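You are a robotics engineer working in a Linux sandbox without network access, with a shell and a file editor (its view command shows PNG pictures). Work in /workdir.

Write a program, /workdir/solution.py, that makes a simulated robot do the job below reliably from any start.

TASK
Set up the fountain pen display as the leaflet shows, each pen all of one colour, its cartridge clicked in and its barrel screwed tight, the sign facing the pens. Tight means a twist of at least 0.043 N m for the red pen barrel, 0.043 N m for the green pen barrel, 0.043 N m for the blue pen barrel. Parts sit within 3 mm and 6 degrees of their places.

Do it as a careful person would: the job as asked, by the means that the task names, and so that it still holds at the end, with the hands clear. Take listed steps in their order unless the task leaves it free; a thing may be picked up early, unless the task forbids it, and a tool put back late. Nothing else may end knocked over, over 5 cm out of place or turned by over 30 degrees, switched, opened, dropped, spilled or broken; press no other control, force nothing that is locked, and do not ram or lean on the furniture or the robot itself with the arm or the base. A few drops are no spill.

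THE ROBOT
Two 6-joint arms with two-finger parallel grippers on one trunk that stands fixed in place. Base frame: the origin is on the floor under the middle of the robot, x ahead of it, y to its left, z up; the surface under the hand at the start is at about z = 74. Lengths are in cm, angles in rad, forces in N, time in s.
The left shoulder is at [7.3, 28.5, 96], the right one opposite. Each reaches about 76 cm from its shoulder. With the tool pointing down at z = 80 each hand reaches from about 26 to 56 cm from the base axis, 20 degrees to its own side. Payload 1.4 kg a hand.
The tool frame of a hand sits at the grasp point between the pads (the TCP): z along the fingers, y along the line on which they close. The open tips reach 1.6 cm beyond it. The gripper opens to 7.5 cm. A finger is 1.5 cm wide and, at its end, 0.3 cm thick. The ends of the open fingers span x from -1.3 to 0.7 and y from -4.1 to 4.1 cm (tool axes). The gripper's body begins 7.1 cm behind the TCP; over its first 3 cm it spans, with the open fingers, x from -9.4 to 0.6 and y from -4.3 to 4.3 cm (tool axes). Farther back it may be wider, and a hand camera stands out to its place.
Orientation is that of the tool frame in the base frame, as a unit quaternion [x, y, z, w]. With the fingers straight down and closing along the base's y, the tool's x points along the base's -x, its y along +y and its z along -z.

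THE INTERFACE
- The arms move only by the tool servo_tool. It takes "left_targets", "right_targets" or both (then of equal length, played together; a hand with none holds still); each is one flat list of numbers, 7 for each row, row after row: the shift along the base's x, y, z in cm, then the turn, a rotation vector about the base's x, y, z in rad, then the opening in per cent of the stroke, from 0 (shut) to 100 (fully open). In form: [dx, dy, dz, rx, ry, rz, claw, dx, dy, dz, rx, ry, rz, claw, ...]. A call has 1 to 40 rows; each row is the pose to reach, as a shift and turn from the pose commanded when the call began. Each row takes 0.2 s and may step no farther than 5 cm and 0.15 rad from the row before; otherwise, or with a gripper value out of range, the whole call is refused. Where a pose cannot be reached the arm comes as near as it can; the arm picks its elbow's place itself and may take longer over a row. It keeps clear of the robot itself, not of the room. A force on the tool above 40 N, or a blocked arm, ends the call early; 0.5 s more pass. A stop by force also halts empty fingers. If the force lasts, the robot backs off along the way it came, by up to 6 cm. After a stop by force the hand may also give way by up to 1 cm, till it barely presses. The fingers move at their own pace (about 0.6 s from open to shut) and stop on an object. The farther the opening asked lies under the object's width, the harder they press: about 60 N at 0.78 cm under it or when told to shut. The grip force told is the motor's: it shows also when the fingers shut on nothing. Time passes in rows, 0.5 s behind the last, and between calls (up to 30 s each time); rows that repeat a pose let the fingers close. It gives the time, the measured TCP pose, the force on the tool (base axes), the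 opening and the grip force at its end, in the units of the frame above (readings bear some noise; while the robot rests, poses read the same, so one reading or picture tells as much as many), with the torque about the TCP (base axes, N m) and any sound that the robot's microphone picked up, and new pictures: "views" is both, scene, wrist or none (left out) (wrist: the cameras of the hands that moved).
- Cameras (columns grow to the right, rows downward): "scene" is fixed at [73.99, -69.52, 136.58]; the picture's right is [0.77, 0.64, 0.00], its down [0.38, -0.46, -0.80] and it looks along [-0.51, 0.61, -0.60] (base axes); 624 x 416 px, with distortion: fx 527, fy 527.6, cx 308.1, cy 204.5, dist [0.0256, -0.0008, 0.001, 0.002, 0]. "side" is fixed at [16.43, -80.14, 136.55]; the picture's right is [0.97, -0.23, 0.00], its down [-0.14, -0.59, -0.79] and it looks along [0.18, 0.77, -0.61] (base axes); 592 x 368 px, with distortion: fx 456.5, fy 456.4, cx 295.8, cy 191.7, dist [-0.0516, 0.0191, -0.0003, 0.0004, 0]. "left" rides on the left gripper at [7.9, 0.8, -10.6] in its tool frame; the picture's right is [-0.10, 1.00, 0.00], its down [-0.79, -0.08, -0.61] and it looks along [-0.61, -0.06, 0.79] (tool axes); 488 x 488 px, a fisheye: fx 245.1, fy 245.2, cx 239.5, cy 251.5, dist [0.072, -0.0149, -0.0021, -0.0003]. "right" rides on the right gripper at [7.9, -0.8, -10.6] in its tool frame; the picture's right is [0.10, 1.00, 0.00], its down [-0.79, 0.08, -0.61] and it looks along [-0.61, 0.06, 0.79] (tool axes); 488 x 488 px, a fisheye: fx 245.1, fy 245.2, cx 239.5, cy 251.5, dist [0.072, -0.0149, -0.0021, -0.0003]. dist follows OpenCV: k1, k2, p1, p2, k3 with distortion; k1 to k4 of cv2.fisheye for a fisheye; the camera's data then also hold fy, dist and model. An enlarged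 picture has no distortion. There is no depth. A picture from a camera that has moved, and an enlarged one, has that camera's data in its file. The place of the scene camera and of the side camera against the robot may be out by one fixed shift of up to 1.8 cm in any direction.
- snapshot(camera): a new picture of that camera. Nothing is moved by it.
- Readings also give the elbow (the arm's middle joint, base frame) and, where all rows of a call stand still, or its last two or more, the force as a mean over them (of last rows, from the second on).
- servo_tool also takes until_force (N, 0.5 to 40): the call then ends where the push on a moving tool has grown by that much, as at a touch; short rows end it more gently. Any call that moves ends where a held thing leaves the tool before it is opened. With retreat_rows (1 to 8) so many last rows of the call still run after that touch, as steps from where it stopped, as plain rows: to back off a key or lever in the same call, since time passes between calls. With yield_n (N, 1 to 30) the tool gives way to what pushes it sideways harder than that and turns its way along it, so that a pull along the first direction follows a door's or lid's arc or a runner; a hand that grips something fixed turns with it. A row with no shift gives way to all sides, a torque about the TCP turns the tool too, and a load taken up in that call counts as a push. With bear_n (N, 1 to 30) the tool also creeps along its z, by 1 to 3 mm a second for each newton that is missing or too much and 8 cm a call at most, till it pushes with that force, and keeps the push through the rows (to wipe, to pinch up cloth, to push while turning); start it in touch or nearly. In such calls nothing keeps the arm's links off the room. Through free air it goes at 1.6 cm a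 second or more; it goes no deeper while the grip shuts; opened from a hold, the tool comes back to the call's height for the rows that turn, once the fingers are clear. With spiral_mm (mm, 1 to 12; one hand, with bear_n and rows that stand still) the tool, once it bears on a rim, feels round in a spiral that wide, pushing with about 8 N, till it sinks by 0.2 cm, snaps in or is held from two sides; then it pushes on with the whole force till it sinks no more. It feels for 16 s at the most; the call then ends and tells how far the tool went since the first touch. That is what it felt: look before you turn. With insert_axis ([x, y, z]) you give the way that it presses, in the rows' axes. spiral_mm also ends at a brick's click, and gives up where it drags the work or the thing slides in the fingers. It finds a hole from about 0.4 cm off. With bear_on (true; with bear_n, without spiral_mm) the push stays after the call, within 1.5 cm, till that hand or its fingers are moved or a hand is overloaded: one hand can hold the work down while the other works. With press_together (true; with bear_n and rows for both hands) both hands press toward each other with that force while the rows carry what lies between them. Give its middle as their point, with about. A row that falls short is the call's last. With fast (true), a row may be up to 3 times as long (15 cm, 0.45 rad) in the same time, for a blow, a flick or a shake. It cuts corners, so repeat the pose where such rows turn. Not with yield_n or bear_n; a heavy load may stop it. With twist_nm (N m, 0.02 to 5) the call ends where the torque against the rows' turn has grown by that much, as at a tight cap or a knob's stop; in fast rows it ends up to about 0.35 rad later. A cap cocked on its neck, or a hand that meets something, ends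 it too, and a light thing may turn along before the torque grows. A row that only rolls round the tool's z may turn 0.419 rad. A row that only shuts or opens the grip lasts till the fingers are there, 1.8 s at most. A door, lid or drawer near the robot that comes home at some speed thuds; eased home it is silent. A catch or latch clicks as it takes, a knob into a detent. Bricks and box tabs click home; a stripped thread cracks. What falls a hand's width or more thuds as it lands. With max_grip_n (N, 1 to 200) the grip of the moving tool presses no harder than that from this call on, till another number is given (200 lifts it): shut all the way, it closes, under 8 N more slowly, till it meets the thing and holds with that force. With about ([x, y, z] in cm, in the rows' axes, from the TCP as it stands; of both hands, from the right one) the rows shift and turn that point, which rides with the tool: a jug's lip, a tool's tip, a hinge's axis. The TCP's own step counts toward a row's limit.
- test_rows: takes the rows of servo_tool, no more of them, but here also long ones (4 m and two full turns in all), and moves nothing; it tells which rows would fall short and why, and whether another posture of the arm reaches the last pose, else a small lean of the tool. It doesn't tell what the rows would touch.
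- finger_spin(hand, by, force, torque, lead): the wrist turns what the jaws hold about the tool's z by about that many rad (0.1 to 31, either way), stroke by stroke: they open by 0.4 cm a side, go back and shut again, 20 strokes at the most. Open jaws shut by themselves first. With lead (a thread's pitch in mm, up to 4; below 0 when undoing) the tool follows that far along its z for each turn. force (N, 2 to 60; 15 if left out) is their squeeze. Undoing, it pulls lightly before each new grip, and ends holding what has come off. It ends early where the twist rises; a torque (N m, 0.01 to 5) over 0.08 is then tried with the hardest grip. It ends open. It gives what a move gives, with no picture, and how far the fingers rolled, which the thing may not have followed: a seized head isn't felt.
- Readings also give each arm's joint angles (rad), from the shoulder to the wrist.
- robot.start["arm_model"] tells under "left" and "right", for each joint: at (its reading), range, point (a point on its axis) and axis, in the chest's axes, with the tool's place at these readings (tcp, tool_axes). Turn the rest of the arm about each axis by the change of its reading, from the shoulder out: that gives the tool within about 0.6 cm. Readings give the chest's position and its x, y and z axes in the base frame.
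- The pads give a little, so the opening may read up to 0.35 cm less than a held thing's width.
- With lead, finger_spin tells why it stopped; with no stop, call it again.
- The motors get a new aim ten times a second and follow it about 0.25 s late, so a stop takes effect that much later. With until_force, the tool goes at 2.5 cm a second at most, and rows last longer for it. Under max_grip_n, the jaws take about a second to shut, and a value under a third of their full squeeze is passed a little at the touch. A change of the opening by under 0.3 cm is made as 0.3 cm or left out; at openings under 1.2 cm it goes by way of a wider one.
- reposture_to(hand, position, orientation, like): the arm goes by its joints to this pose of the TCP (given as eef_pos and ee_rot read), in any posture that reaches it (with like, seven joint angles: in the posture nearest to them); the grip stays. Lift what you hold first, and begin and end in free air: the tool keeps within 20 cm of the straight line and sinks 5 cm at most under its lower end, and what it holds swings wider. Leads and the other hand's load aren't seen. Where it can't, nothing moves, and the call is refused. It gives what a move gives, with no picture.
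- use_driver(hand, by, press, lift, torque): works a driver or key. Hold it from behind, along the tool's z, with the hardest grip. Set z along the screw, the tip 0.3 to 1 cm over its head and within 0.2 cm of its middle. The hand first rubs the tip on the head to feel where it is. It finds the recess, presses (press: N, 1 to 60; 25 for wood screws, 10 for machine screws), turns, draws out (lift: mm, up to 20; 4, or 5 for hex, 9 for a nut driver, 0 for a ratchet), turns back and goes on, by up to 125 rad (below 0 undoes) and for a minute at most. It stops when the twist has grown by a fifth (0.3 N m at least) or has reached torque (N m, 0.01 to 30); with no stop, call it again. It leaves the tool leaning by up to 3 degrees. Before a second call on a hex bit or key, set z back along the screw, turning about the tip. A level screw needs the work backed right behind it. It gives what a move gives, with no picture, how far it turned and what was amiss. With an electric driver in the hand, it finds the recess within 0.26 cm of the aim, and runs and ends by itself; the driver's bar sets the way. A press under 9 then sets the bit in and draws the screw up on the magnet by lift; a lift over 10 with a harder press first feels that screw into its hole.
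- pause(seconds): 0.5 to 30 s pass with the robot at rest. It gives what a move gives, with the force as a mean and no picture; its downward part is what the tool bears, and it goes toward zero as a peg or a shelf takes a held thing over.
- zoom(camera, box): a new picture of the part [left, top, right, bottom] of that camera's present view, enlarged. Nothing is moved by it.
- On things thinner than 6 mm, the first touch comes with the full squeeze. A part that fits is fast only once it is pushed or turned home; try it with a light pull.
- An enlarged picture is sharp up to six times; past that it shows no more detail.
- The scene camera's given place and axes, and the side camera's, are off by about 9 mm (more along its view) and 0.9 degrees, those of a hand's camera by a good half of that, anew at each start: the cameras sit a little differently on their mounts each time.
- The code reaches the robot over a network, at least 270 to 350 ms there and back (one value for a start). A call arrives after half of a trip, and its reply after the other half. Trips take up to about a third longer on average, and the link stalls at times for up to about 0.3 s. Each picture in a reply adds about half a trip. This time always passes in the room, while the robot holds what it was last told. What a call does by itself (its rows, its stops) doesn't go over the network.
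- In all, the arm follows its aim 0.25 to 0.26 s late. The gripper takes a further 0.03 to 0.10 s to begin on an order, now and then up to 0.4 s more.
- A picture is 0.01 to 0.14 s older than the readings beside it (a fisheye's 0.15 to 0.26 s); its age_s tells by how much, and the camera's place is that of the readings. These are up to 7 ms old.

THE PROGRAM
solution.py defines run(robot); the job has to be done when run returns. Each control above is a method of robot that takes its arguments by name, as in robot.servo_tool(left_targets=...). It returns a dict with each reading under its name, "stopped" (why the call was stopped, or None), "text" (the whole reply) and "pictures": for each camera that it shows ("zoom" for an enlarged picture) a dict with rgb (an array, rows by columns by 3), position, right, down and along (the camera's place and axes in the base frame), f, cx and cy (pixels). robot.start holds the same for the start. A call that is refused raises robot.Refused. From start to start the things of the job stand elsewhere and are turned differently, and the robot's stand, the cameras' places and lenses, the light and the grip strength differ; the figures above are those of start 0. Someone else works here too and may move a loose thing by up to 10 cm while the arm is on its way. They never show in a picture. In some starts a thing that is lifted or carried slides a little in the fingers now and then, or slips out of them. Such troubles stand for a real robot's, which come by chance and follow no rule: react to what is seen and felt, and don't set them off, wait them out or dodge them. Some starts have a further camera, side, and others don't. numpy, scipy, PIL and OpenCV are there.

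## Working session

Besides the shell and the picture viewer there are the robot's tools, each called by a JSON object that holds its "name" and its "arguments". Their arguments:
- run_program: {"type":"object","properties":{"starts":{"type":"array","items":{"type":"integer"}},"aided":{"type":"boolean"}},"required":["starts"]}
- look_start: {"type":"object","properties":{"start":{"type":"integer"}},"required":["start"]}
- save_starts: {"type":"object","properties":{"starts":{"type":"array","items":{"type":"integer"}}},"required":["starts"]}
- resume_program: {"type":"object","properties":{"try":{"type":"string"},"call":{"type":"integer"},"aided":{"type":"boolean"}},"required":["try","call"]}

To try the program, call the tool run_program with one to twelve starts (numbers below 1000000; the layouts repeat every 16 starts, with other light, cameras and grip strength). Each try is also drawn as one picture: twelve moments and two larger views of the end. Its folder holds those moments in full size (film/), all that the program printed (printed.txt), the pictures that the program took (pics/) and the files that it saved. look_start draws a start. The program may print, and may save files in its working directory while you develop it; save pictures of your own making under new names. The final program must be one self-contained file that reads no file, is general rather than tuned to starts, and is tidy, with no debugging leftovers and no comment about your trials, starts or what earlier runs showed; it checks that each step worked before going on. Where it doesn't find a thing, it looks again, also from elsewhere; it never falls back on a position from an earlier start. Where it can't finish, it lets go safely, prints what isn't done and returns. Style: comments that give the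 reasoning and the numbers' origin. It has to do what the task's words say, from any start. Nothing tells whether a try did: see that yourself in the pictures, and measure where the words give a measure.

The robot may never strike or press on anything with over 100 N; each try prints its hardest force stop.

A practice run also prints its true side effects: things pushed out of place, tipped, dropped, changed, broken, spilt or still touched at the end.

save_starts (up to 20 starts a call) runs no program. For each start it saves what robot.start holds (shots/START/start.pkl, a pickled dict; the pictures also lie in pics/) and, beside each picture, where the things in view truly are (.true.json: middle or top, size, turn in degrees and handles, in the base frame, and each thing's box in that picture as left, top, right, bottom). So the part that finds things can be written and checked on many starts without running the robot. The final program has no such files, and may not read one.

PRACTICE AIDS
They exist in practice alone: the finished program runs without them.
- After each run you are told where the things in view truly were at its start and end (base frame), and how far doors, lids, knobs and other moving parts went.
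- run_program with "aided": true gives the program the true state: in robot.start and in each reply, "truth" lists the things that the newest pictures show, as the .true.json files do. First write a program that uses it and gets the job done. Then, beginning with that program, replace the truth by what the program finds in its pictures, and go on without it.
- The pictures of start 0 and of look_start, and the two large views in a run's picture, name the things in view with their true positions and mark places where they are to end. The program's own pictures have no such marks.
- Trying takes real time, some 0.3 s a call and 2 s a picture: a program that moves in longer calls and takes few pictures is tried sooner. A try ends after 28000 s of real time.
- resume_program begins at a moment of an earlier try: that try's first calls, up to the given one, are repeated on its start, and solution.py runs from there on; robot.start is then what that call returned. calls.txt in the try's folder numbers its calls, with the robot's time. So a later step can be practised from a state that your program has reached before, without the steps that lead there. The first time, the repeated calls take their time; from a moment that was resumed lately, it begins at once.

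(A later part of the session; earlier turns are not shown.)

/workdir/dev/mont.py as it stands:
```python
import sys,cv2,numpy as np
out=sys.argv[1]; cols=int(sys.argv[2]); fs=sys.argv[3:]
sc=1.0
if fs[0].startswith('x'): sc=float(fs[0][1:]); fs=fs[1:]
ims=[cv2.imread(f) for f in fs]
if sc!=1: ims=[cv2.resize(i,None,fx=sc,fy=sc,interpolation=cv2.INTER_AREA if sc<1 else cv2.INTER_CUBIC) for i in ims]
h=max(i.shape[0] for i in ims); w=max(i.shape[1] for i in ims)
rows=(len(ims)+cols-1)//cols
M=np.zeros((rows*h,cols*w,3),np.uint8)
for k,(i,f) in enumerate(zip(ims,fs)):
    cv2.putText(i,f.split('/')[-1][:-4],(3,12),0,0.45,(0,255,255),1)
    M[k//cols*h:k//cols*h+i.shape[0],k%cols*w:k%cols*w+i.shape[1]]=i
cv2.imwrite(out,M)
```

{"name": "run_program", "arguments": {"starts": [0,4,5,8,9,10]}}

```text
start 0: the program ran to its end; ended at 180 s after 85 calls; force stops 0; side effects: wj unit blue is still touched; picture: runs/023_start0/film.png
truly, at the start (base frame, cm): wooden pen stand middle [44.3, -6.9, 76.0], turned 69.0 degrees; red nib unit middle [27.9, 26.2, 74.7], turned 131.0 degrees; green nib unit middle [21.9, -2.6, 74.7], turned -111.0 degrees; blue nib unit middle [50.8, 26.6, 74.7], turned -18.0 degrees; header sign middle [43.5, 25.0, 80.6], turned -101.0 degrees; square ink bottle middle [30.3, -7.1, 76.8], turned -156.0 degrees; red ink cartridge middle [29.9, -40.4, 76.9], turned -88.0 degrees; red pen barrel middle [35.7, -35.0, 80.2], turned -88.0 degrees; green ink cartridge middle [29.6, -30.0, 76.9], turned -88.0 degrees; green pen barrel middle [35.6, -29.8, 80.2], turned -88.0 degrees; blue ink cartridge middle [29.7, -35.2, 76.9], turned -88.0 degrees; blue pen barrel middle [35.9, -40.2, 80.2], turned -88.0 degrees; barrel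 holder middle [32.7, -35.1, 75.8], turned -88.0 degrees; nib holder middle [39.9, 25.7, 75.9], turned -101.0 degrees; fountain pen leaflet middle [68.9, -10.6, 87.3], turned -87.0 degrees
truly, at the end (base frame, cm): wooden pen stand middle [44.3, -6.9, 76.0], turned 69.0 degrees; red nib unit middle [27.9, 26.2, 74.7], turned 131.0 degrees; green nib unit middle [21.9, -2.6, 74.7], turned -111.0 degrees; blue nib unit middle [38.0, 8.6, 92.9], turned -34.0 degrees; header sign middle [43.5, 25.0, 80.6], turned -101.0 degrees; square ink bottle middle [30.3, -7.1, 76.8], turned -156.0 degrees; red ink cartridge middle [29.9, -40.4, 76.9], turned -88.0 degrees; red pen barrel middle [35.7, -35.0, 80.2], turned -88.0 degrees; green ink cartridge middle [29.6, -30.0, 76.9], turned -88.0 degrees; green pen barrel middle [35.6, -29.8, 80.2], turned -88.0 degrees; blue ink cartridge middle [29.7, -35.2, 76.9], turned -88.0 degrees; blue pen barrel middle [35.9, -40.2, 80.2], turned -88.0 degrees; nib holder middle [39.9, 25.7, 75.9], turned -101.0 degrees; barrel holder middle [32.7, -35.1, 75.8], turned -88.0 degrees; fountain pen leaflet middle [68.9, -10.6, 87.3], turned -87.0 degrees
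EXC Trouble('the hands find no place to pass the blue nib unit')
calls 85 pics 55 t 179 cpu 12

start 4: the program ran to its end; ended at 115 s after 57 calls; force stops 0; side effects: none; picture: runs/023_start4/film.png
truly, at the start (base frame, cm): wooden pen stand middle [53.5, -2.1, 76.0], turned 103.0 degrees; red nib unit middle [46.0, 15.9, 74.7], turned 162.0 degrees; green nib unit middle [40.2, -1.4, 74.7], turned 71.0 degrees; blue nib unit middle [59.0, 22.6, 74.7], turned 149.0 degrees; header sign middle [45.4, 27.5, 80.6], turned -93.0 degrees; square ink bottle middle [59.1, -20.0, 76.8], turned -41.0 degrees; red ink cartridge middle [41.4, -31.2, 76.9], turned -97.0 degrees; red pen barrel middle [48.0, -26.8, 80.2], turned -97.0 degrees; green ink cartridge middle [42.7, -20.9, 76.9], turned -97.0 degrees; green pen barrel middle [48.7, -21.6, 80.2], turned -97.0 degrees; blue ink cartridge middle [42.1, -26.0, 76.9], turned -97.0 degrees; blue pen barrel middle [47.4, -32.0, 80.2], turned -97.0 degrees; nib holder middle [41.7, 27.7, 75.9], turned -93.0 degrees; barrel holder middle [45.0, -26.4, 75.8], turned -97.0 degrees
truly, at the end (base frame, cm): wooden pen stand middle [53.5, -2.1, 76.0], turned 103.0 degrees; red nib unit middle [46.0, 15.9, 74.7], turned 162.0 degrees; green nib unit middle [40.2, -1.4, 74.7], turned 71.0 degrees; blue nib unit middle [59.0, 22.6, 74.7], turned 149.0 degrees; header sign middle [45.4, 27.5, 80.6], turned -93.0 degrees; square ink bottle middle [59.1, -20.0, 76.8], turned -41.0 degrees; red ink cartridge middle [41.4, -31.2, 76.9], turned -97.0 degrees; red pen barrel middle [48.0, -26.8, 80.2], turned -97.0 degrees; green ink cartridge middle [42.7, -20.9, 76.9], turned -97.0 degrees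; green pen barrel middle [48.7, -21.6, 80.2], turned -97.0 degrees; blue ink cartridge middle [42.1, -26.0, 76.9], turned -97.0 degrees; blue pen barrel middle [47.4, -32.0, 80.2], turned -97.0 degrees; nib holder middle [41.7, 27.7, 75.9], turned -93.0 degrees; barrel holder middle [45.0, -26.4, 75.8], turned -97.0 degrees; fountain pen leaflet middle [77.6, 9.2, 87.3], turned -99.0 degrees
EXC Trouble('the green nib unit is not where it was')
calls 57 pics 38 t 115 cpu 8

start 5: the program ran to its end; ended at 340 s after 176 calls; force stops 0; side effects: wj unit red is still touched; picture: runs/023_start5/film.png
truly, at the start (base frame, cm): wooden pen stand middle [50.9, -1.2, 76.0], turned -99.0 degrees; red nib unit middle [44.5, 19.3, 74.7], turned 95.0 degrees; green nib unit middle [32.0, 27.4, 74.7], turned -146.0 degrees; blue nib unit middle [38.1, 12.9, 74.7], turned 129.0 degrees; header sign middle [48.5, 30.0, 80.6], turned -85.0 degrees; square ink bottle middle [31.1, -20.7, 76.8], turned 110.0 degrees; red ink cartridge middle [43.0, -35.7, 76.9], turned -98.0 degrees; red pen barrel middle [49.7, -31.5, 80.2], turned -98.0 degrees; green ink cartridge middle [44.5, -25.4, 76.9], turned -98.0 degrees; green pen barrel middle [50.4, -26.3, 80.2], turned -98.0 degrees; blue ink cartridge middle [43.7, -30.6, 76.9], turned -98.0 degrees; blue pen barrel middle [48.9, -36.6, 80.2], turned -98.0 degrees; nib holder middle [44.8, 29.6, 75.9], turned -85.0 degrees; barrel holder middle [46.7, -31.0, 75.8], turned -98.0 degrees
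truly, at the end (base frame, cm): wooden pen stand middle [50.9, -1.2, 76.0], turned -99.0 degrees; red nib unit middle [44.7, 19.1, 78.5], turned 92.0 degrees; green nib unit middle [49.5, 2.4, 77.8], turned 19.0 degrees; blue nib unit middle [48.5, -3.3, 77.8], turned -102.0 degrees; header sign middle [48.5, 30.0, 80.6], turned -85.0 degrees; square ink bottle middle [31.1, -20.7, 76.8], turned 110.0 degrees; red ink cartridge middle [43.0, -35.7, 76.9], turned -98.0 degrees; red pen barrel middle [49.7, -31.5, 80.2], turned -98.0 degrees; green ink cartridge middle [44.5, -25.4, 76.9], turned -98.0 degrees; green pen barrel middle [50.4, -26.3, 80.2], turned -98.0 degrees; blue ink cartridge middle [43.7, -30.6, 76.9], turned -98.0 degrees; blue pen barrel middle [48.9, -36.6, 80.2], turned -98.0 degrees; nib holder middle [44.8, 29.6, 75.9], turned -85.0 degrees; fountain pen leaflet middle [75.5, 3.3, 87.3], turned -101.0 degrees; barrel holder middle [46.7, -31.0, 75.8], turned -98.0 degrees
EXC Trouble('the red nib unit is not where it was')
calls 176 pics 91 t 339 cpu 17

start 8: the program ran to its end; ended at 101 s after 50 calls; force stops 0; side effects: wj unit green is still touched; picture: runs/023_start8/film.png
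truly, at the start (base frame, cm): wooden pen stand middle [55.7, -0.2, 76.0], turned -96.0 degrees; red nib unit middle [63.5, 25.5, 74.7], turned 3.0 degrees; green nib unit middle [35.8, 14.6, 74.7], turned 95.0 degrees; blue nib unit middle [44.3, 11.7, 74.7], turned 93.0 degrees; header sign middle [50.5, 32.4, 80.6], turned -61.0 degrees; square ink bottle middle [42.8, -0.5, 76.8], turned 24.0 degrees; red ink cartridge middle [35.3, -28.3, 76.9], turned -106.0 degrees; red pen barrel middle [42.5, -25.0, 80.2], turned -106.0 degrees; green ink cartridge middle [38.2, -18.3, 76.9], turned -106.0 degrees; green pen barrel middle [44.0, -20.0, 80.2], turned -106.0 degrees; blue ink cartridge middle [36.7, -23.3, 76.9], turned -106.0 degrees; blue pen barrel middle [41.0, -30.0, 80.2], turned -106.0 degrees; barrel holder middle [39.6, -24.2, 75.8], turned -106.0 degrees; nib holder middle [47.3, 30.6, 75.9], turned -61.0 degrees
truly, at the end (base frame, cm): wooden pen stand middle [55.7, -0.2, 76.0], turned -96.0 degrees; red nib unit middle [63.5, 25.5, 74.7], turned 3.0 degrees; green nib unit middle [35.5, 14.9, 79.1], turned 95.0 degrees; blue nib unit middle [44.3, 11.7, 74.7], turned 93.0 degrees; header sign middle [50.5, 32.4, 80.6], turned -61.0 degrees; square ink bottle middle [42.8, -0.5, 76.8], turned 24.0 degrees; red ink cartridge middle [35.3, -28.3, 76.9], turned -106.0 degrees; red pen barrel middle [42.5, -25.0, 80.2], turned -106.0 degrees; green ink cartridge middle [38.2, -18.3, 76.9], turned -106.0 degrees; green pen barrel middle [44.0, -20.0, 80.2], turned -106.0 degrees; blue ink cartridge middle [36.7, -23.3, 76.9], turned -106.0 degrees; blue pen barrel middle [41.0, -30.0, 80.2], turned -106.0 degrees; nib holder middle [47.3,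 30.6, 75.9], turned -61.0 degrees; barrel holder middle [39.6, -24.2, 75.8], turned -106.0 degrees
EXC Trouble('the green nib unit is not where it was')
calls 50 pics 33 t 101 cpu 7

start 9: the program ran to its end; ended at 228 s after 117 calls; force stops 0; side effects: wj unit blue is still touched; picture: runs/023_start9/film.png
truly, at the start (base frame, cm): wooden pen stand middle [45.4, -8.0, 76.0], turned -27.0 degrees; red nib unit middle [26.3, -5.6, 74.7], turned 48.0 degrees; green nib unit middle [62.3, 27.2, 74.7], turned 99.0 degrees; blue nib unit middle [35.5, 20.0, 74.7], turned 8.0 degrees; header sign middle [55.0, 24.3, 80.6], turned -91.0 degrees; square ink bottle middle [32.1, -25.8, 76.8], turned -20.0 degrees; red ink cartridge middle [44.2, -39.2, 76.9], turned -106.0 degrees; red pen barrel middle [51.4, -35.8, 80.2], turned -106.0 degrees; green ink cartridge middle [47.0, -29.2, 76.9], turned -106.0 degrees; green pen barrel middle [52.8, -30.8, 80.2], turned -106.0 degrees; blue ink cartridge middle [45.6, -34.2, 76.9], turned -106.0 degrees; blue pen barrel middle [50.0, -40.8, 80.2], turned -106.0 degrees; barrel holder middle [48.5, -35.0, 75.8], turned -106.0 degrees; nib holder middle [51.3, 24.4, 75.9], turned -91.0 degrees
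truly, at the end (base frame, cm): wooden pen stand middle [45.4, -8.0, 76.0], turned -27.0 degrees; red nib unit middle [26.3, -5.6, 74.7], turned 48.0 degrees; green nib unit middle [62.3, 27.2, 74.7], turned 99.0 degrees; blue nib unit middle [46.7, -11.2, 79.0], turned -34.0 degrees; header sign middle [55.0, 24.3, 80.6], turned -91.0 degrees; square ink bottle middle [32.1, -25.8, 76.8], turned -20.0 degrees; red ink cartridge middle [44.2, -39.2, 76.9], turned -106.0 degrees; red pen barrel middle [51.4, -35.8, 80.2], turned -106.0 degrees; green ink cartridge middle [47.0, -29.2, 76.9], turned -106.0 degrees; green pen barrel middle [52.8, -30.8, 80.2], turned -106.0 degrees; blue ink cartridge middle [45.6, -34.2, 76.9], turned -106.0 degrees; blue pen barrel middle [50.0, -40.8, 80.2], turned -106.0 degrees; barrel holder middle [48.5, -35.0, 75.8], turned -106.0 degrees; fountain pen leaflet middle [74.1, -2.6, 87.3], turned -86.0 degrees; nib holder middle [51.3, 24.4, 75.9], turned -91.0 degrees
EXC Trouble('the blue nib unit does not go into its place')
calls 117 pics 59 t 227 cpu 10

start 10: the program ran to its end; ended at 355 s after 189 calls; force stops 0; side effects: wj unit blue is still touched; picture: runs/023_start10/film.png
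truly, at the start (base frame, cm): wooden pen stand middle [50.2, 14.0, 76.0], turned 92.0 degrees; red nib unit middle [58.3, 24.0, 74.7], turned 177.0 degrees; green nib unit middle [37.8, 11.9, 74.7], turned -105.0 degrees; blue nib unit middle [42.5, 20.3, 74.7], turned -172.0 degrees; header sign middle [48.5, 40.6, 80.6], turned -66.0 degrees; square ink bottle middle [68.3, -22.9, 76.8], turned -130.0 degrees; red ink cartridge middle [41.8, -21.4, 76.9], turned -109.0 degrees; red pen barrel middle [49.1, -18.4, 80.2], turned -109.0 degrees; green ink cartridge middle [45.1, -11.6, 76.9], turned -109.0 degrees; green pen barrel middle [50.8, -13.5, 80.2], turned -109.0 degrees; blue ink cartridge middle [43.4, -16.5, 76.9], turned -109.0 degrees; blue pen barrel middle [47.5, -23.4, 80.2], turned -109.0 degrees; nib holder middle [45.2, 39.1, 75.9], turned -66.0 degrees; barrel holder middle [46.3, -17.5, 75.8], turned -109.0 degrees
truly, at the end (base frame, cm): wooden pen stand middle [50.2, 14.0, 76.0], turned 92.0 degrees; red nib unit middle [52.6, 4.9, 77.8], turned 31.0 degrees; green nib unit middle [52.3, 10.7, 77.8], turned 31.0 degrees; blue nib unit middle [37.3, -1.8, 93.5], turned -113.0 degrees; header sign middle [48.5, 40.6, 80.6], turned -66.0 degrees; square ink bottle middle [68.3, -22.9, 76.8], turned -130.0 degrees; red ink cartridge middle [41.8, -21.4, 76.9], turned -109.0 degrees; red pen barrel middle [49.1, -18.4, 80.2], turned -109.0 degrees; green ink cartridge middle [45.1, -11.6, 76.9], turned -109.0 degrees; green pen barrel middle [50.8, -13.5, 80.2], turned -109.0 degrees; blue ink cartridge middle [43.4, -16.5, 76.9], turned -109.0 degrees; blue pen barrel middle [47.5, -23.4, 80.2], turned -109.0 degrees; barrel holder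 middle [46.3, -17.5, 75.8], turned -109.0 degrees; fountain pen leaflet middle [77.3, 6.8, 87.3], turned -108.0 degrees; nib holder middle [45.2, 39.1, 75.9], turned -66.0 degrees
EXC Trouble('the blue nib unit is not where it was')
calls 189 pics 97 t 354 cpu 18
```

```bash
cd /workdir && for s in 0 4 5 8; do dev/L 023_start$s | grep -v '^ \?[a-z_]*[.(]\|Traceback\|^ raise\|^ [a-z]\|^$\|roll' | tail -n 17; echo; done
```

```text
 77 167 left 9 rows at [49.2 28.5 77.8] miss mm [0.2 -0.1 0.9] q [-2 3 -10 11 -5 -2]
 78 167 left MISSES nib holder 0.36/20
 78 167 left sees blue nib unit 0.77/91 su 2.4 d [1 0.6 -0.3] r [-0 -0 -0.5]
 79 170 left 7 rows at [49.2 28.6 75.9] miss mm [0.9 0.4 6.1] q [2 -7 -11 19 4 1]
 79 170 > shut_on left blue nib unit 1.26 45
 80 172 left grip (0, 45) -> gap 1.16 force 38.1
 81 175 left 10 rows at [48.8 28.4 79.7] miss mm [-3.7 0 -7.8] q [2 15 8 -5 1 0]
 81 175 > check_hold left
 82 175 left sees nib holder 0.92/46 su 2.0 d [1.1 1.2 -0.2] r [-0.1 0.1 -0.1]
 82 175 left sees blue nib unit 0.93/65 su 0.9 d [-0.5 -3.3 -0.8] r [1.5 -1.9 -0.1]
 82 175 > hand_over left blue nib unit
 83 179 left 11 rows at [37.2 10 93.9] miss mm [2.4 -0 -0.6] q [2 9 -10 0 1 6]
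 83 179 > check_hold left
 84 179 left sees stand 0.97/38 su 0.9 d [-1.5 0.6 -0.5] r [-0.2 0 0]
 84 179 left sees nib holder 0.98/45 su 1.1 d [-0.1 -0.5 0.5] r [-0 -0.1 0.1]
 84 179 left sees blue nib unit 0.96/67 su 0.2 d [0 -0 -0] r [0 -0 -0.1]
 85 179 !! test_rows None right hand would fall short: row 1, 2, 3 (row 1: the arm would meet the robot's body; short by 31.5 cm and 1.326 rad; another posture of the arm

 46 95 scene sees red nib unit 0.84/91 su 0.6 d [-0.4 1.2 -1.1] r [-0.1 0.1 -1.7]
 47 95 search scene green nib unit none
 48 95 scene sees green nib unit 0.73/133 su 0.8 d [0.1 -0.8 0.6] r [0 -0 -0]
 49 95 search scene blue nib unit none
 50 95 search scene blue nib unit none
 52 95 search side blue nib unit none
 52 95 > go_and_see left [58 24 74]
 53 107 left 19 rows at [57.8 26.5 93.2] miss mm [-2.4 0.5 3.3] q [1 -10 5 8 1 0]
 55 107 left sees blue nib unit 0.82/91 su 1.7 d [0.1 -1.5 3.7] r [-0 -0.2 1]
 55 107 CHECKPOINT 0 55
 55 107 > parts
 55 107 > install green nib unit
 55 107 > fetch green nib unit
 55 107 > pick left green nib unit grip(tilt 102 w 1.26 span 1.26 c 0.1) 2.76
 55 107 > reach_for left green nib unit grip(tilt 102 w 1.26 span 1.26 c 0.1) 2.76
 56 115 left 16 rows at [40.2 0.1 80.8] miss mm [0.8 0.6 -4.5] q [2 17 -11 5 -3 -7]
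 57 115 left MISSES green nib unit 0.04/91

 167 314 > pick left red nib unit grip(tilt 115 w 1.26 span 1.26 c 0.9) 2.16
 167 314 > reach_for left red nib unit grip(tilt 115 w 1.26 span 1.26 c 0.9) 2.16
 168 324 right 29 rows at [23.1 -49.9 99.2] miss mm [0.6 0.5 2.3] q [3 -10 0 -1 1 2]
 169 328 left 17 rows at [42.2 20.4 81.7] miss mm [-0.5 2.3 2.4] q [6 -8 1 7 4 8]
 170 328 left sees nib holder 0.86/56 su 1.1 d [-0.4 0.4 0.5] r [0.1 -0.1 0.1]
 170 328 left sees red nib unit 0.66/91 su 1.2 d [3.1 0.2 1] r [3.8 0.4 0.1]
 170 328 > close_in left [0 0 1.6] 0.15
 171 332 left 8 rows at [42.3 20.4 78.1] miss mm [-0 0.4 1.6] q [-3 -8 9 -9 -9 0]
 172 332 left MISSES nib holder 0.75/35
 172 332 left sees red nib unit 0.69/91 su 1.2 d [0.4 0.8 0.5] r [-0 0.1 -0]
 173 334 left 7 rows at [41.9 20.5 76] miss mm [-4.1 1.1 4.6] q [-2 -15 -2 33 0 5]
 173 334 > shut_on left red nib unit 1.26 45
 174 336 left grip (0, 45) -> gap 1.27 force 39.4
 175 339 left 9 rows at [42.4 20.3 79.8] miss mm [-2.7 1.2 -6] q [1 13 7 -8 2 1]
 175 339 > check_hold left
 176 339 left sees nib holder 0.86/39 su 0.7 d [0.1 -0.3 -0.1] r [-0 -0 0.1]
 176 339 left MISSES red nib unit 0.44/39

 42 80 CHECKPOINT 0 42
 42 80 > parts
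 42 80 > install green nib unit
 42 80 > fetch green nib unit
 42 80 > pick left green nib unit grip(tilt 102 w 1.26 span 1.26 c 0.1) 2.76
 42 80 > reach_for left green nib unit grip(tilt 102 w 1.26 span 1.26 c 0.1) 2.76
 43 89 left 18 rows at [35.2 13.9 81.4] miss mm [0.5 -1.4 0] q [-3 3 -5 1 -1 -4]
 44 89 left sees green nib unit 0.78/91 su 0.8 d [0.6 -0.3 -0.4] r [-0.4 -0 0.4]
 44 89 > close_in left [0 0 1.6] 0.25
 45 92 left 8 rows at [35.2 14 78] miss mm [-0.2 -0.3 1.1] q [-1 -6 4 -2 0 -1]
 46 92 left sees green nib unit 0.74/91 su 0.9 d [0.5 -0.2 -0.4] r [0.1 0.1 0.2]
 47 96 left 7 rows at [35.2 14 75.8] miss mm [0.3 -0.5 5.1] q [1 -14 -3 16 3 -1]
 47 96 > shut_on left green nib unit 1.26 45
 48 98 left grip (0, 45) -> gap 1.17 force 41.4
 49 101 left 10 rows at [34.9 14.4 80.1] miss mm [-3.1 1.9 -3.6] q [2 7 6 0 3 1]
 49 101 > check_hold left
 50 101 left MISSES green nib unit 0.46/33
```

```bash
cd /workdir/runs && python ../dev/mont.py ../dev/a.png 3 x0.8 023_start4/ov/0048_scene.jpg 023_start4/ov/0057_left.jpg 023_start5/ov/0172_left.jpg 023_start5/ov/0176_left.jpg 023_start8/ov/0046_left.jpg 023_start8/ov/0050_left.jpg; cd ..; for s in 9 10; do dev/L 023_start$s | grep -v '^ \?[a-z_]*[.(]\|Traceback\|^ raise\|^ [a-z]\|^$\|sees stand\|holder' | tail -n $((s==9?66:14)); echo; done; grep '!!' runs/023_start0/log.txt; grep -h OFF runs/023*/log.txt
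```

```text
 74 160 scene sees blue nib unit 0.99/55 su 1.0 d [0.4 0.6 1] r [-0.7 0 -0.1]
 75 160 side sees blue nib unit 0.94/79 su 1.1 d [0.1 0 0.5] r [0.2 -0 0.2]
 75 160 > peck_in right blue nib unit 
 75 160 > close_in right [0 0 1.5] 0.12
 76 165 right 6 rows at [46.7 -11.7 85.4] miss mm [0.6 0.8 1.4] q [2 2 -10 8 2 1]
 76 165 > sight right blue nib unit True
 77 165 right sees blue nib unit 0.94/80 su 1.2 d [0 0 0] r [0 -0 0.3]
 78 165 scene roll -0.6
 78 165 scene sees blue nib unit 1.00/52 su 0.6 d [-0.1 -0 0] r [-0.1 0 -0]
 79 165 side sees blue nib unit 0.90/79 su 0.7 d [-0 0 0.2] r [0 -0 0.1]
 79 165 > close_in right [0 0 1.3] 0.08
 80 170 right 6 rows at [46.6 -11.8 83.2] miss mm [-0.2 -0.2 -0.9] q [0 2 1 -1 1 0]
 80 170 > sight right blue nib unit False
 81 170 right roll -7.6
 81 170 right sees blue nib unit 0.70/86 su 1.1 d [-0.1 0 -0] r [0.1 -0.1 0.3]
 82 173 right 7 rows at [46.8 -11.8 82.8] miss mm [1.3 -0.4 2.2] q [-4 -3 -4 2 -5 -6]
 83 174 right 4 rows at [46.8 -11.8 82.8] miss mm [-0.1 -0.2 -0.4] q [0 0 2 -1 0 0]
 83 174 > sight right blue nib unit False
 84 174 right roll -7.7
 84 174 right sees blue nib unit 0.70/74 su 1.7 d [1 0.3 0.3] r [0.2 1 0.7]
 85 177 right 7 rows at [46.8 -11.9 82.9] miss mm [1.1 -0.9 1.4] q [-6 -5 3 -4 -8 -3]
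 86 179 right 4 rows at [46.8 -11.9 82.9] miss mm [0 0.1 -0.5] q [0 1 0 -1 0 0]
 86 179 > sight right blue nib unit False
 87 179 right roll -7.6
 87 179 right sees blue nib unit 0.72/74 su 0.9 d [0.2 -0.3 -0.3] r [-0.6 0.1 0.4]
 88 182 right 7 rows at [46.7 -11.7 82.8] miss mm [0.3 0.6 0.9] q [0 1 -5 4 -3 1]
 89 184 right 4 rows at [46.6 -11.7 82.7] miss mm [-0.7 -0 -1.8] q [0 2 4 -3 0 3]
 89 184 > sight right blue nib unit False
 90 184 right roll 21.7
 90 184 right sees blue nib unit 0.74/75 su 1.7 d [-0.4 -0.3 0] r [-0.4 -0.3 -0.6]
 91 188 right 10 rows at [46.8 -11.9 82.8] miss mm [0.7 -0.4 1.8] q [-4 -1 -5 5 -5 -1]
 92 189 right 4 rows at [46.8 -11.9 82.8] miss mm [-0.1 -0.1 -0.5] q [0 1 0 0 0 -1]
 92 189 > sight right blue nib unit False
 93 189 right sees blue nib unit 0.95/73 su 1.3 d [0.4 -0.3 0.7] r [-0.3 0.4 -6.1]
 94 192 right 7 rows at [46.7 -11.7 82.9] miss mm [0.9 0.7 1.4] q [-1 1 -8 5 -4 0]
 95 194 right 4 rows at [46.6 -11.7 82.6] miss mm [-0.6 0.2 -2.7] q [0 3 6 -7 -1 0]
 95 194 > sight right blue nib unit False
 96 194 right sees blue nib unit 0.90/73 su 0.9 d [0.1 -0.3 -0.1] r [-0.3 0 -0.6]
 97 197 right 7 rows at [46.8 -11.8 82.9] miss mm [1.3 0.1 2.2] q [-2 -1 -8 6 -4 -3]
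 98 199 right 4 rows at [46.8 -11.8 82.8] miss mm [-0.1 0 -0.5] q [0 1 1 -1 1 0]
 98 199 > sight right blue nib unit False
 99 199 right sees blue nib unit 0.95/74 su 0.5 d [0 -0.1 -0] r [-0.2 0 -0.2]
 100 202 right 7 rows at [46.8 -11.8 82.9] miss mm [1.4 0 2.2] q [-1 6 -20 17 1 -1]
 101 204 right 4 rows at [46.8 -11.8 82.8] miss mm [-0.2 -0.5 -0.8] q [-1 0 3 -3 0 0]
 101 204 > sight right blue nib unit False
 102 204 right sees blue nib unit 0.95/74 su 0.3 d [-0 0 -0] r [-0.1 -0 -0.1]
 103 207 right 7 rows at [46.6 -11.8 82.9] miss mm [-0.1 -0.1 1.6] q [0 8 -21 23 -1 -2]
 104 208 right 4 rows at [46.6 -11.8 82.8] miss mm [-0.3 0.1 -0.5] q [1 0 1 -1 2 0]
 104 208 > sight right blue nib unit False
 105 208 right sees blue nib unit 0.98/76 su 1.1 d [-0 0 0] r [-0 -0 -0.1]
 106 211 right 7 rows at [46.7 -11.7 82.7] miss mm [0.4 0.3 0] q [-2 5 -9 7 -5 1]
 107 213 right 4 rows at [46.7 -11.8 82.6] miss mm [-0 -0.5 -0.7] q [-1 1 2 -2 0 -2]
 107 213 > sight right blue nib unit False
 108 213 right sees blue nib unit 0.92/76 su 1.5 d [-0.1 -0.1 0.1] r [0.1 -0.1 -0.1]
 109 216 right 7 rows at [46.7 -11.8 82.8] miss mm [0.1 0.4 1.5] q [0 1 -7 8 -3 1]
 110 218 right 4 rows at [46.7 -11.7 82.6] miss mm [-0.5 0.8 -1.7] q [1 2 4 -6 -2 2]
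 110 218 > sight right blue nib unit False
 111 218 right sees blue nib unit 0.92/76 su 1.5 d [-0 -0.1 0.2] r [0.1 -0.1 -0.1]
 112 221 right 7 rows at [46.8 -11.8 82.9] miss mm [1.1 0.9 2.3] q [0 3 -14 12 -2 0]
 113 223 right 4 rows at [46.8 -11.8 82.9] miss mm [-0.5 -0.1 -0.2] q [0 -1 3 -1 -1 0]
 113 223 > sight right blue nib unit False
 114 223 right sees blue nib unit 0.96/76 su 1.2 d [-0 0.1 0.1] r [0 -0 -0.2]
 115 226 right 7 rows at [46.8 -11.9 82.9] miss mm [1 -0.4 2.1] q [-4 4 -15 14 -7 -4]
 116 227 right 4 rows at [46.8 -12 82.8] miss mm [-0.4 -0.1 -0.7] q [1 1 1 0 2 0]
 116 227 > sight right blue nib unit False
 117 227 right sees blue nib unit 0.98/76 su 1.0 d [0 0 0.1] r [0 0 -0.2]

 180 333 > check_hold left
 181 333 left roll 27.4
 181 333 left sees blue nib unit 0.98/96 su 0.9 d [-0.2 -0.1 2.7] r [-0.4 -3.5 -0]
 181 333 > hand_over left blue nib unit
 182 340 left 23 rows at [36.8 10 82] miss mm [-1.8 0 -0.3] q [-4 -2 0 8 -5 0]
 182 340 > check_hold left
 183 340 left roll 2.6
 183 340 left sees blue nib unit 0.98/96 su 0.4 d [0 0.1 0] r [0 0.2 -0]
 184 340 !! test_rows None right hand would fall short: row 1, 2, 3 (row 1: joint 6 at its end (1 is at the shoulder); short by 19.8 cm and 0.942 rad; another posture of 
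 185 344 left 11 rows at [37.2 0 94.3] miss mm [1.9 0.4 3.4] q [3 -12 2 -9 -2 -4]
 185 344 > check_hold left
 186 344 left sees blue nib unit 0.79/96 su 1.3 d [0.1 -0.4 0.3] r [0.1 0.2 -0]
 188 354 right 27 rows at [28.7 -1.4 95.8] miss mm [2.2 -2 0.7] q [-9 -8 7 -5 -9 -10]
 189 354 right MISSES blue nib unit 0.42/74

  85  179     !! test_rows None right hand would fall short: row 1, 2, 3 (row 1: the arm would meet the robot's body; short by 31.5 cm and 1.326 rad; another posture of the arm reaches the last pose)
 111  203    OFF red nib unit [ 0.01  0.01 -0.01] [-0.02 -0.11  0.18]
 172  306    OFF green nib unit [ 0.01 -0.01 -0.  ] [ 0.01 -0.04  1.13]
 109  209    OFF blue nib unit [-0.05 -0.    0.01] [-0.34  0.28 -3.05]
 167  314    OFF green nib unit [0.01 0.05 0.  ] [ 0.38  0.17 -1.85]
```

View /workdir/dev/a.png

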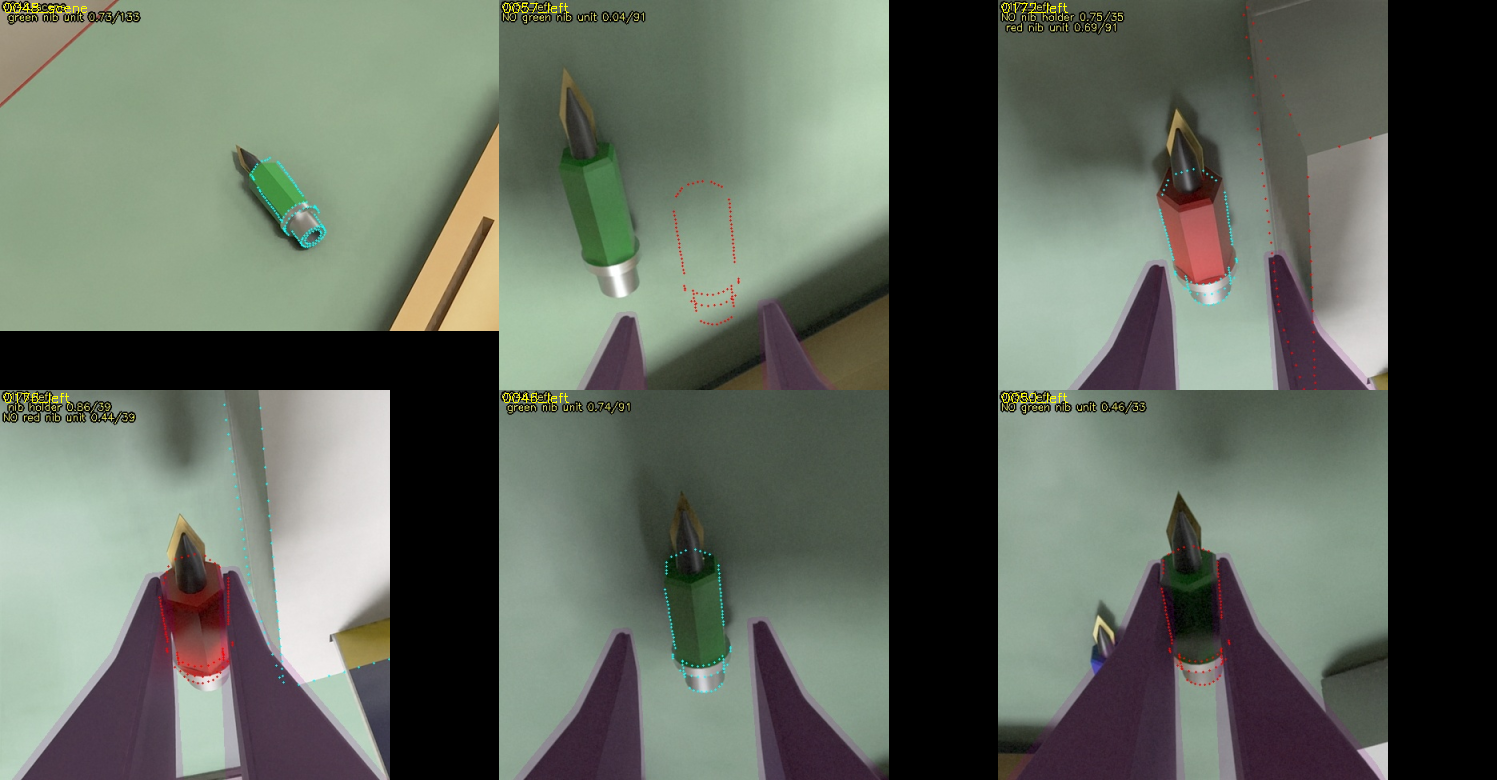

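```bash
cd /workdir/runs && python ../dev/mont.py ../dev/a.png 3 023_start9/ov/0077_right.jpg 023_start9/ov/0081_right.jpg 023_start9/ov/0117_right.jpg 023_start10/ov/0186_left.jpg 023_start10/ov/0189_right.jpg 023_start0/ov/0084_left.jpg; cd ..; dev/L 023_start4 | grep -v 'roll\|go_and_see\|recognise' | head -n 62 | cut -c1-105; grep '  = ' runs/023_start4/log.txt | head -18 | cut -c12-150 | grep -v cartr
```

```text
/workdir/runs/023_start4
 0 0 > survey
 0 0 > find [stand,barrel holder,nib holder,leaflet]
 1 5 left 20 rows at [23 50 99] miss mm [0.1 0.3 -0.4] q [-2 6 -4 3 -3 2]
 2 8 right 9 rows at [23 -49.9 99.1] miss mm [0.4 0.7 0.7] q [2 0 -2 4 -2 -3]
 4 8 scene sees stand 1.00/318 su 0.7 d [0 -5.8 -6.8] r [0.2 0.1 0]
 5 8 scene sees barrel holder 0.93/309 su 1.1 d [-0 0.4 0.4] r [-0.1 0.1 0]
 6 8 scene sees nib holder 0.95/258 su 0.8 d [0 0.4 0.4] r [0 -0 -0]
 7 8 scene sees leaflet 0.81/116 su 1.6 d [-0 0.2 0.3] r [-0.1 0 -0]
 8 8 scene sees stand 1.00/318 su 0.8 d [-0 -0.1 -0.2] r [-0 0 0]
 9 8 side sees stand 1.00/318 su 1.1 d [3.4 7.8 -4.8] r [-0.3 -0.4 0.5]
 9 8 > read_colours scene
 10 8 scene sees barrel holder 0.93/224 su 0.7 d [0 0 0.1] r [-0 0 0]
 10 8 > calibrate left
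 11 18 left 23 rows at [46 2 96] miss mm [-0.2 1.4 4] q [1 -14 10 -2 -3 -3]
 12 18 left MISSES stand 0.36/317
 12 18 left sees stand 1.00/310 su 1.2 d [3.9 36.3 12.9] r [-4.2 3.3 1]
 12 18 left sees nib holder 0.96/54 su 1.9 d [0.8 -2.2 4.3] r [0.7 -0.3 -0.2]
 12 18 left MISSES barrel holder 0.85/176
 13 18 left sees stand 1.00/311 su 4.4 d [0.8 0.3 0.7] r [-0.3 0.2 -0.1]
 14 25 left 17 rows at [43.5 25.4 99.3] miss mm [0.2 -0.2 -2.9] q [-3 15 -10 10 -4 0]
 15 25 left MISSES nib holder 0.12/214
 16 27 left 4 rows at [43.4 27.6 93.4] miss mm [-0 0.4 -1.6] q [3 8 -4 4 5 1]
 17 27 left MISSES nib holder 0.15/213
 19 38 left 28 rows at [53.2 4.4 93.7] miss mm [-0.8 0.4 5.2] q [-1 -19 14 -7 -6 -6]
 20 38 left sees stand 1.00/269 su 3.2 d [7.5 -1.5 -2.7] r [-1.7 0.7 0.7]
 20 38 left sees barrel holder 0.98/164 su 2.5 d [0.9 -1 0.2] r [0.3 0.1 0.2]
 21 38 left sees barrel holder 1.00/164 su 2.6 d [0.3 0.1 0.1] r [0.1 -0.1 0]
 21 38 left sees stand 0.97/281 su 1.8 d [0.1 0.2 0] r [-0.2 0.1 0]
 22 44 left 22 rows at [38.3 -4.4 94] miss mm [0.9 -0.6 -3.9] q [3 8 2 -8 8 10]
 23 44 left MISSES stand 0.29/318
 24 49 left 13 rows at [42.2 26.5 93.6] miss mm [-0.3 -1.3 0.8] q [-4 3 -7 8 0 1]
 25 49 left MISSES nib holder 0.13/213
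 26 54 left 15 rows at [27.3 -6.4 93.2] miss mm [1.4 -1.3 1.5] q [4 -2 -4 -4 6 2]
 27 54 left MISSES stand 0.52/318
 28 56 left 3 rows at [24 -6.4 93.8] miss mm [-1.2 3.6 -7.5] q [-1 6 21 -6 -1 -1]
 29 56 left MISSES stand 0.38/318
 29 56 > calibrate right
 30 63 left 25 rows at [23.2 50.1 99.3] miss mm [1.7 1.1 3.5] q [-3 1 -16 7 -2 -6]
 31 68 right 22 rows at [45.1 -4.5 95.8] miss mm [-1.4 -1.5 -1.2] q [-1 -8 19 -6 0 3]
 32 68 right MISSES stand 0.25/318
 32 68 right sees stand 1.00/318 su 1.2 d [-11.9 -13.1 -7.3] r [1.7 0.6 2.1]
 32 68 right sees barrel holder 0.87/90 su 0.7 d [0.4 0 -0.3] r [0 -0 -0.1]
 32 68 right sees nib holder 0.99/196 su 2.1 d [-0.1 0.9 -1.6] r [-0.2 0.2 0.1]
 33 68 right sees barrel holder 1.00/38 su 1.7 d [0.1 -0.1 0.3] r [0 0 0]
 33 68 right sees stand 1.00/318 su 2.0 d [0.3 0 0.1] r [0.1 0 -0]
 34 75 right 16 rows at [43.1 -15.1 97] miss mm [2 0.6 -0.7] q [-1 7 -7 -2 -1 -4]
 35 75 right sees barrel holder 0.91/201 su 0.7 d [2.1 1.2 -0.1] r [0.2 0 0.1]
 35 75 right sees stand 1.00/235 su 0.5 d [0.1 -0.1 0.4] r [-0 0 -0]
 36 75 right sees barrel holder 0.96/201 su 1.0 d [0.9 0.6 0.4] r [0 -0.1 0.1]
 37 84 right 35 rows at [43.3 -22.3 96.4] miss mm [1.3 -0.1 0.3] q [1 3 -6 -1 5 4]
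 38 84 right sees barrel holder 1.00/120 su 1.0 d [0.9 0.1 0] r [-0.1 -0.1 -0.1]
 38 84 right sees stand 1.00/294 su 2.5 d [-0.5 -1.7 0.8] r [0.1 0.3 -0.1]
 38 84 right sees nib holder 1.00/95 su 1.7 d [0.3 -0.8 0.7] r [0.1 -0.1 0.1]
 39 84 right sees stand 0.98/60 su 1.2 d [0 0.1 0] r [-0 0 0]
 39 84 right sees barrel holder 1.00/130 su 3.0 d [0.2 0.3 0] r [-0.1 -0 0]
 40 87 right 9 rows at [52.5 -16.7 96.1] miss mm [-1.6 -1.3 2.1] q [-1 -8 2 7 7 0]
 41 87 right sees stand 1.00/318 su 0.6 d [0.7 -0.6 0.2] r [0.2 -0.1 -0]
 41 87 right sees nib holder 0.98/249 su 1.7 d [0.2 -0.1 -0] r [-0 -0 0]
 42 87 right MISSES nib holder 0.73/71
 42 87 right sees stand 1.00/318 su 3.2 d [0.3 -0.2 0.7] r [0 -0 0]
 42 87 > find [bottle,red nib unit,green nib unit,blue nib unit]
  = stand [53.74 -0.87 78.01] yaw 103.9 lean 0.0 None
  = nib holder [41.56 28.76 77.79] yaw -92.5 lean 0.0 None
  = barrel holder [ 45.69 -25.28  75.99] yaw -96.3 lean 0.0 None
  = leaflet [69.17 13.44 74.  ] yaw -98.5 lean 0.1 None
  = sign [45.06 28.61 76.79] yaw -92.5 lean 3.0 nib holder
  = bottle [ 59.56 -18.7   74.  ] yaw 50.3 lean 0.0 None
  = red nib unit [46.07 17.07 74.72] yaw -196.0 lean 90.1 None
  = green nib unit [40.52 -0.15 74.74] yaw 68.7 lean 90.0 None
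  = blue nib unit [58.59 23.99 74.72] yaw -32.3 lean 90.0 None
  = red barrel [ 48.67 -25.61  80.19] yaw -96.3 lean 0.0 barrel holder
  = green barrel [ 49.24 -20.44  80.19] yaw -96.3 lean 0.0 barrel holder
  = blue barrel [ 48.1  -30.78  80.19] yaw -96.3 lean 0.0 barrel holder
  = left offsets [ 1.22  1.27 -2.03  7.8   1.19  0.39] sd [0.46 1.12 1.28 0.9  0.38 0.43] foot [ 0.13 -0.45 -0.53 -7.12 -1.83  0.05]
  = right offsets [ 0.88  2.02 -1.56 -1.6   0.82  2.77] sd [0.43 0.63 1.25 1.   0.31 0.23] foot [ -0.58   0.27   0.3    5.54 -13.38  -0.02]
  = stand [53.74 -0.87 78.01] yaw 103.9 lean 0.0 None
```

View /workdir/dev/a.png

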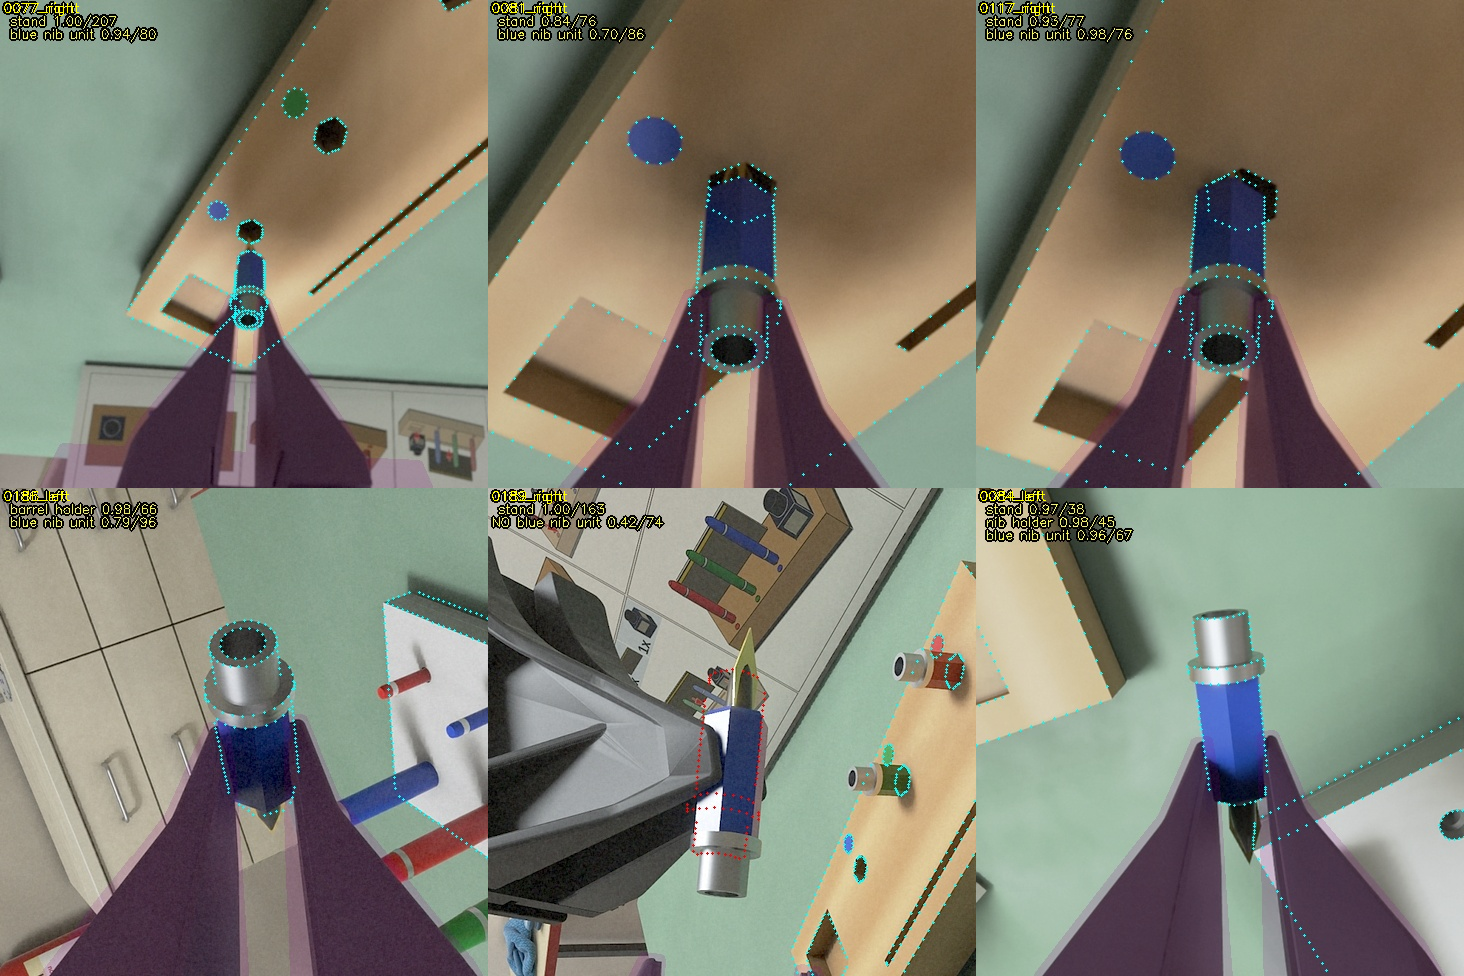

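```bash
cd /workdir/runs && python ../dev/mont.py ../dev/a.png 4 x0.75 023_start4/ov/00{12,13,15,17,20,23,27,29}_left.jpg; cat ../dev/xarm.py | head -40
```

```text
import pickle
np.set_printoptions(precision=2,suppress=True,linewidth=170)
DOWN=pose(np.diag([-1.,1,-1]))
def hand(p,az=0,tilt=0,roll=0):
    return shift(*p)@spin(2,az*DEG)@spin(1,-tilt*DEG)@DOWN@spin(2,roll*DEG)
class X:
    def __init__(s,robot,side):
        s.r=robot;s.side=side;s.c=Chain(robot.start,side);s.take(robot.start);s.aim=s.q.copy();s.open=100.
    def take(s,r):
        s.last=r; s.T=pose(Rotation.from_quat(r[s.side+'_ee_rot']).as_matrix(),r[s.side+'_eef_pos']); s.q=s.c.ik(s.T)[0]
        s.qj=(np.array(r[s.side+'_joint angles'])[s.c.JOINTS]-s.c.zero)*s.c.sign; s.gap=r[s.side+'_finger_gap']
    def rows(s,Q):
        T0=s.c.fk(s.aim); out=[]
        for q in Q:
            T=s.c.fk(q); out+=list(T[:3,3]-T0[:3,3])+list(rotvec(T[:3,:3]@T0[:3,:3].T))+[s.open]
        return [float(x) for x in out]
    def play(s,Q,**k):
        r=s.r.servo_tool(**{s.side+'_targets':s.rows(Q)},**k); s.aim=np.array(Q[-1]); s.take(r); return r
    def line(s,q,step=0.07):
        n=int(np.ceil(np.abs(q-s.aim).max()/step))+1
        return [s.aim+(q-s.aim)*k/n for k in range(1,n+1)]
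    def go(s,q,**k):
        Q=s.line(q)
        for i in range(0,len(Q),40): r=s.play(Q[i:i+40],**k)
        return r
```

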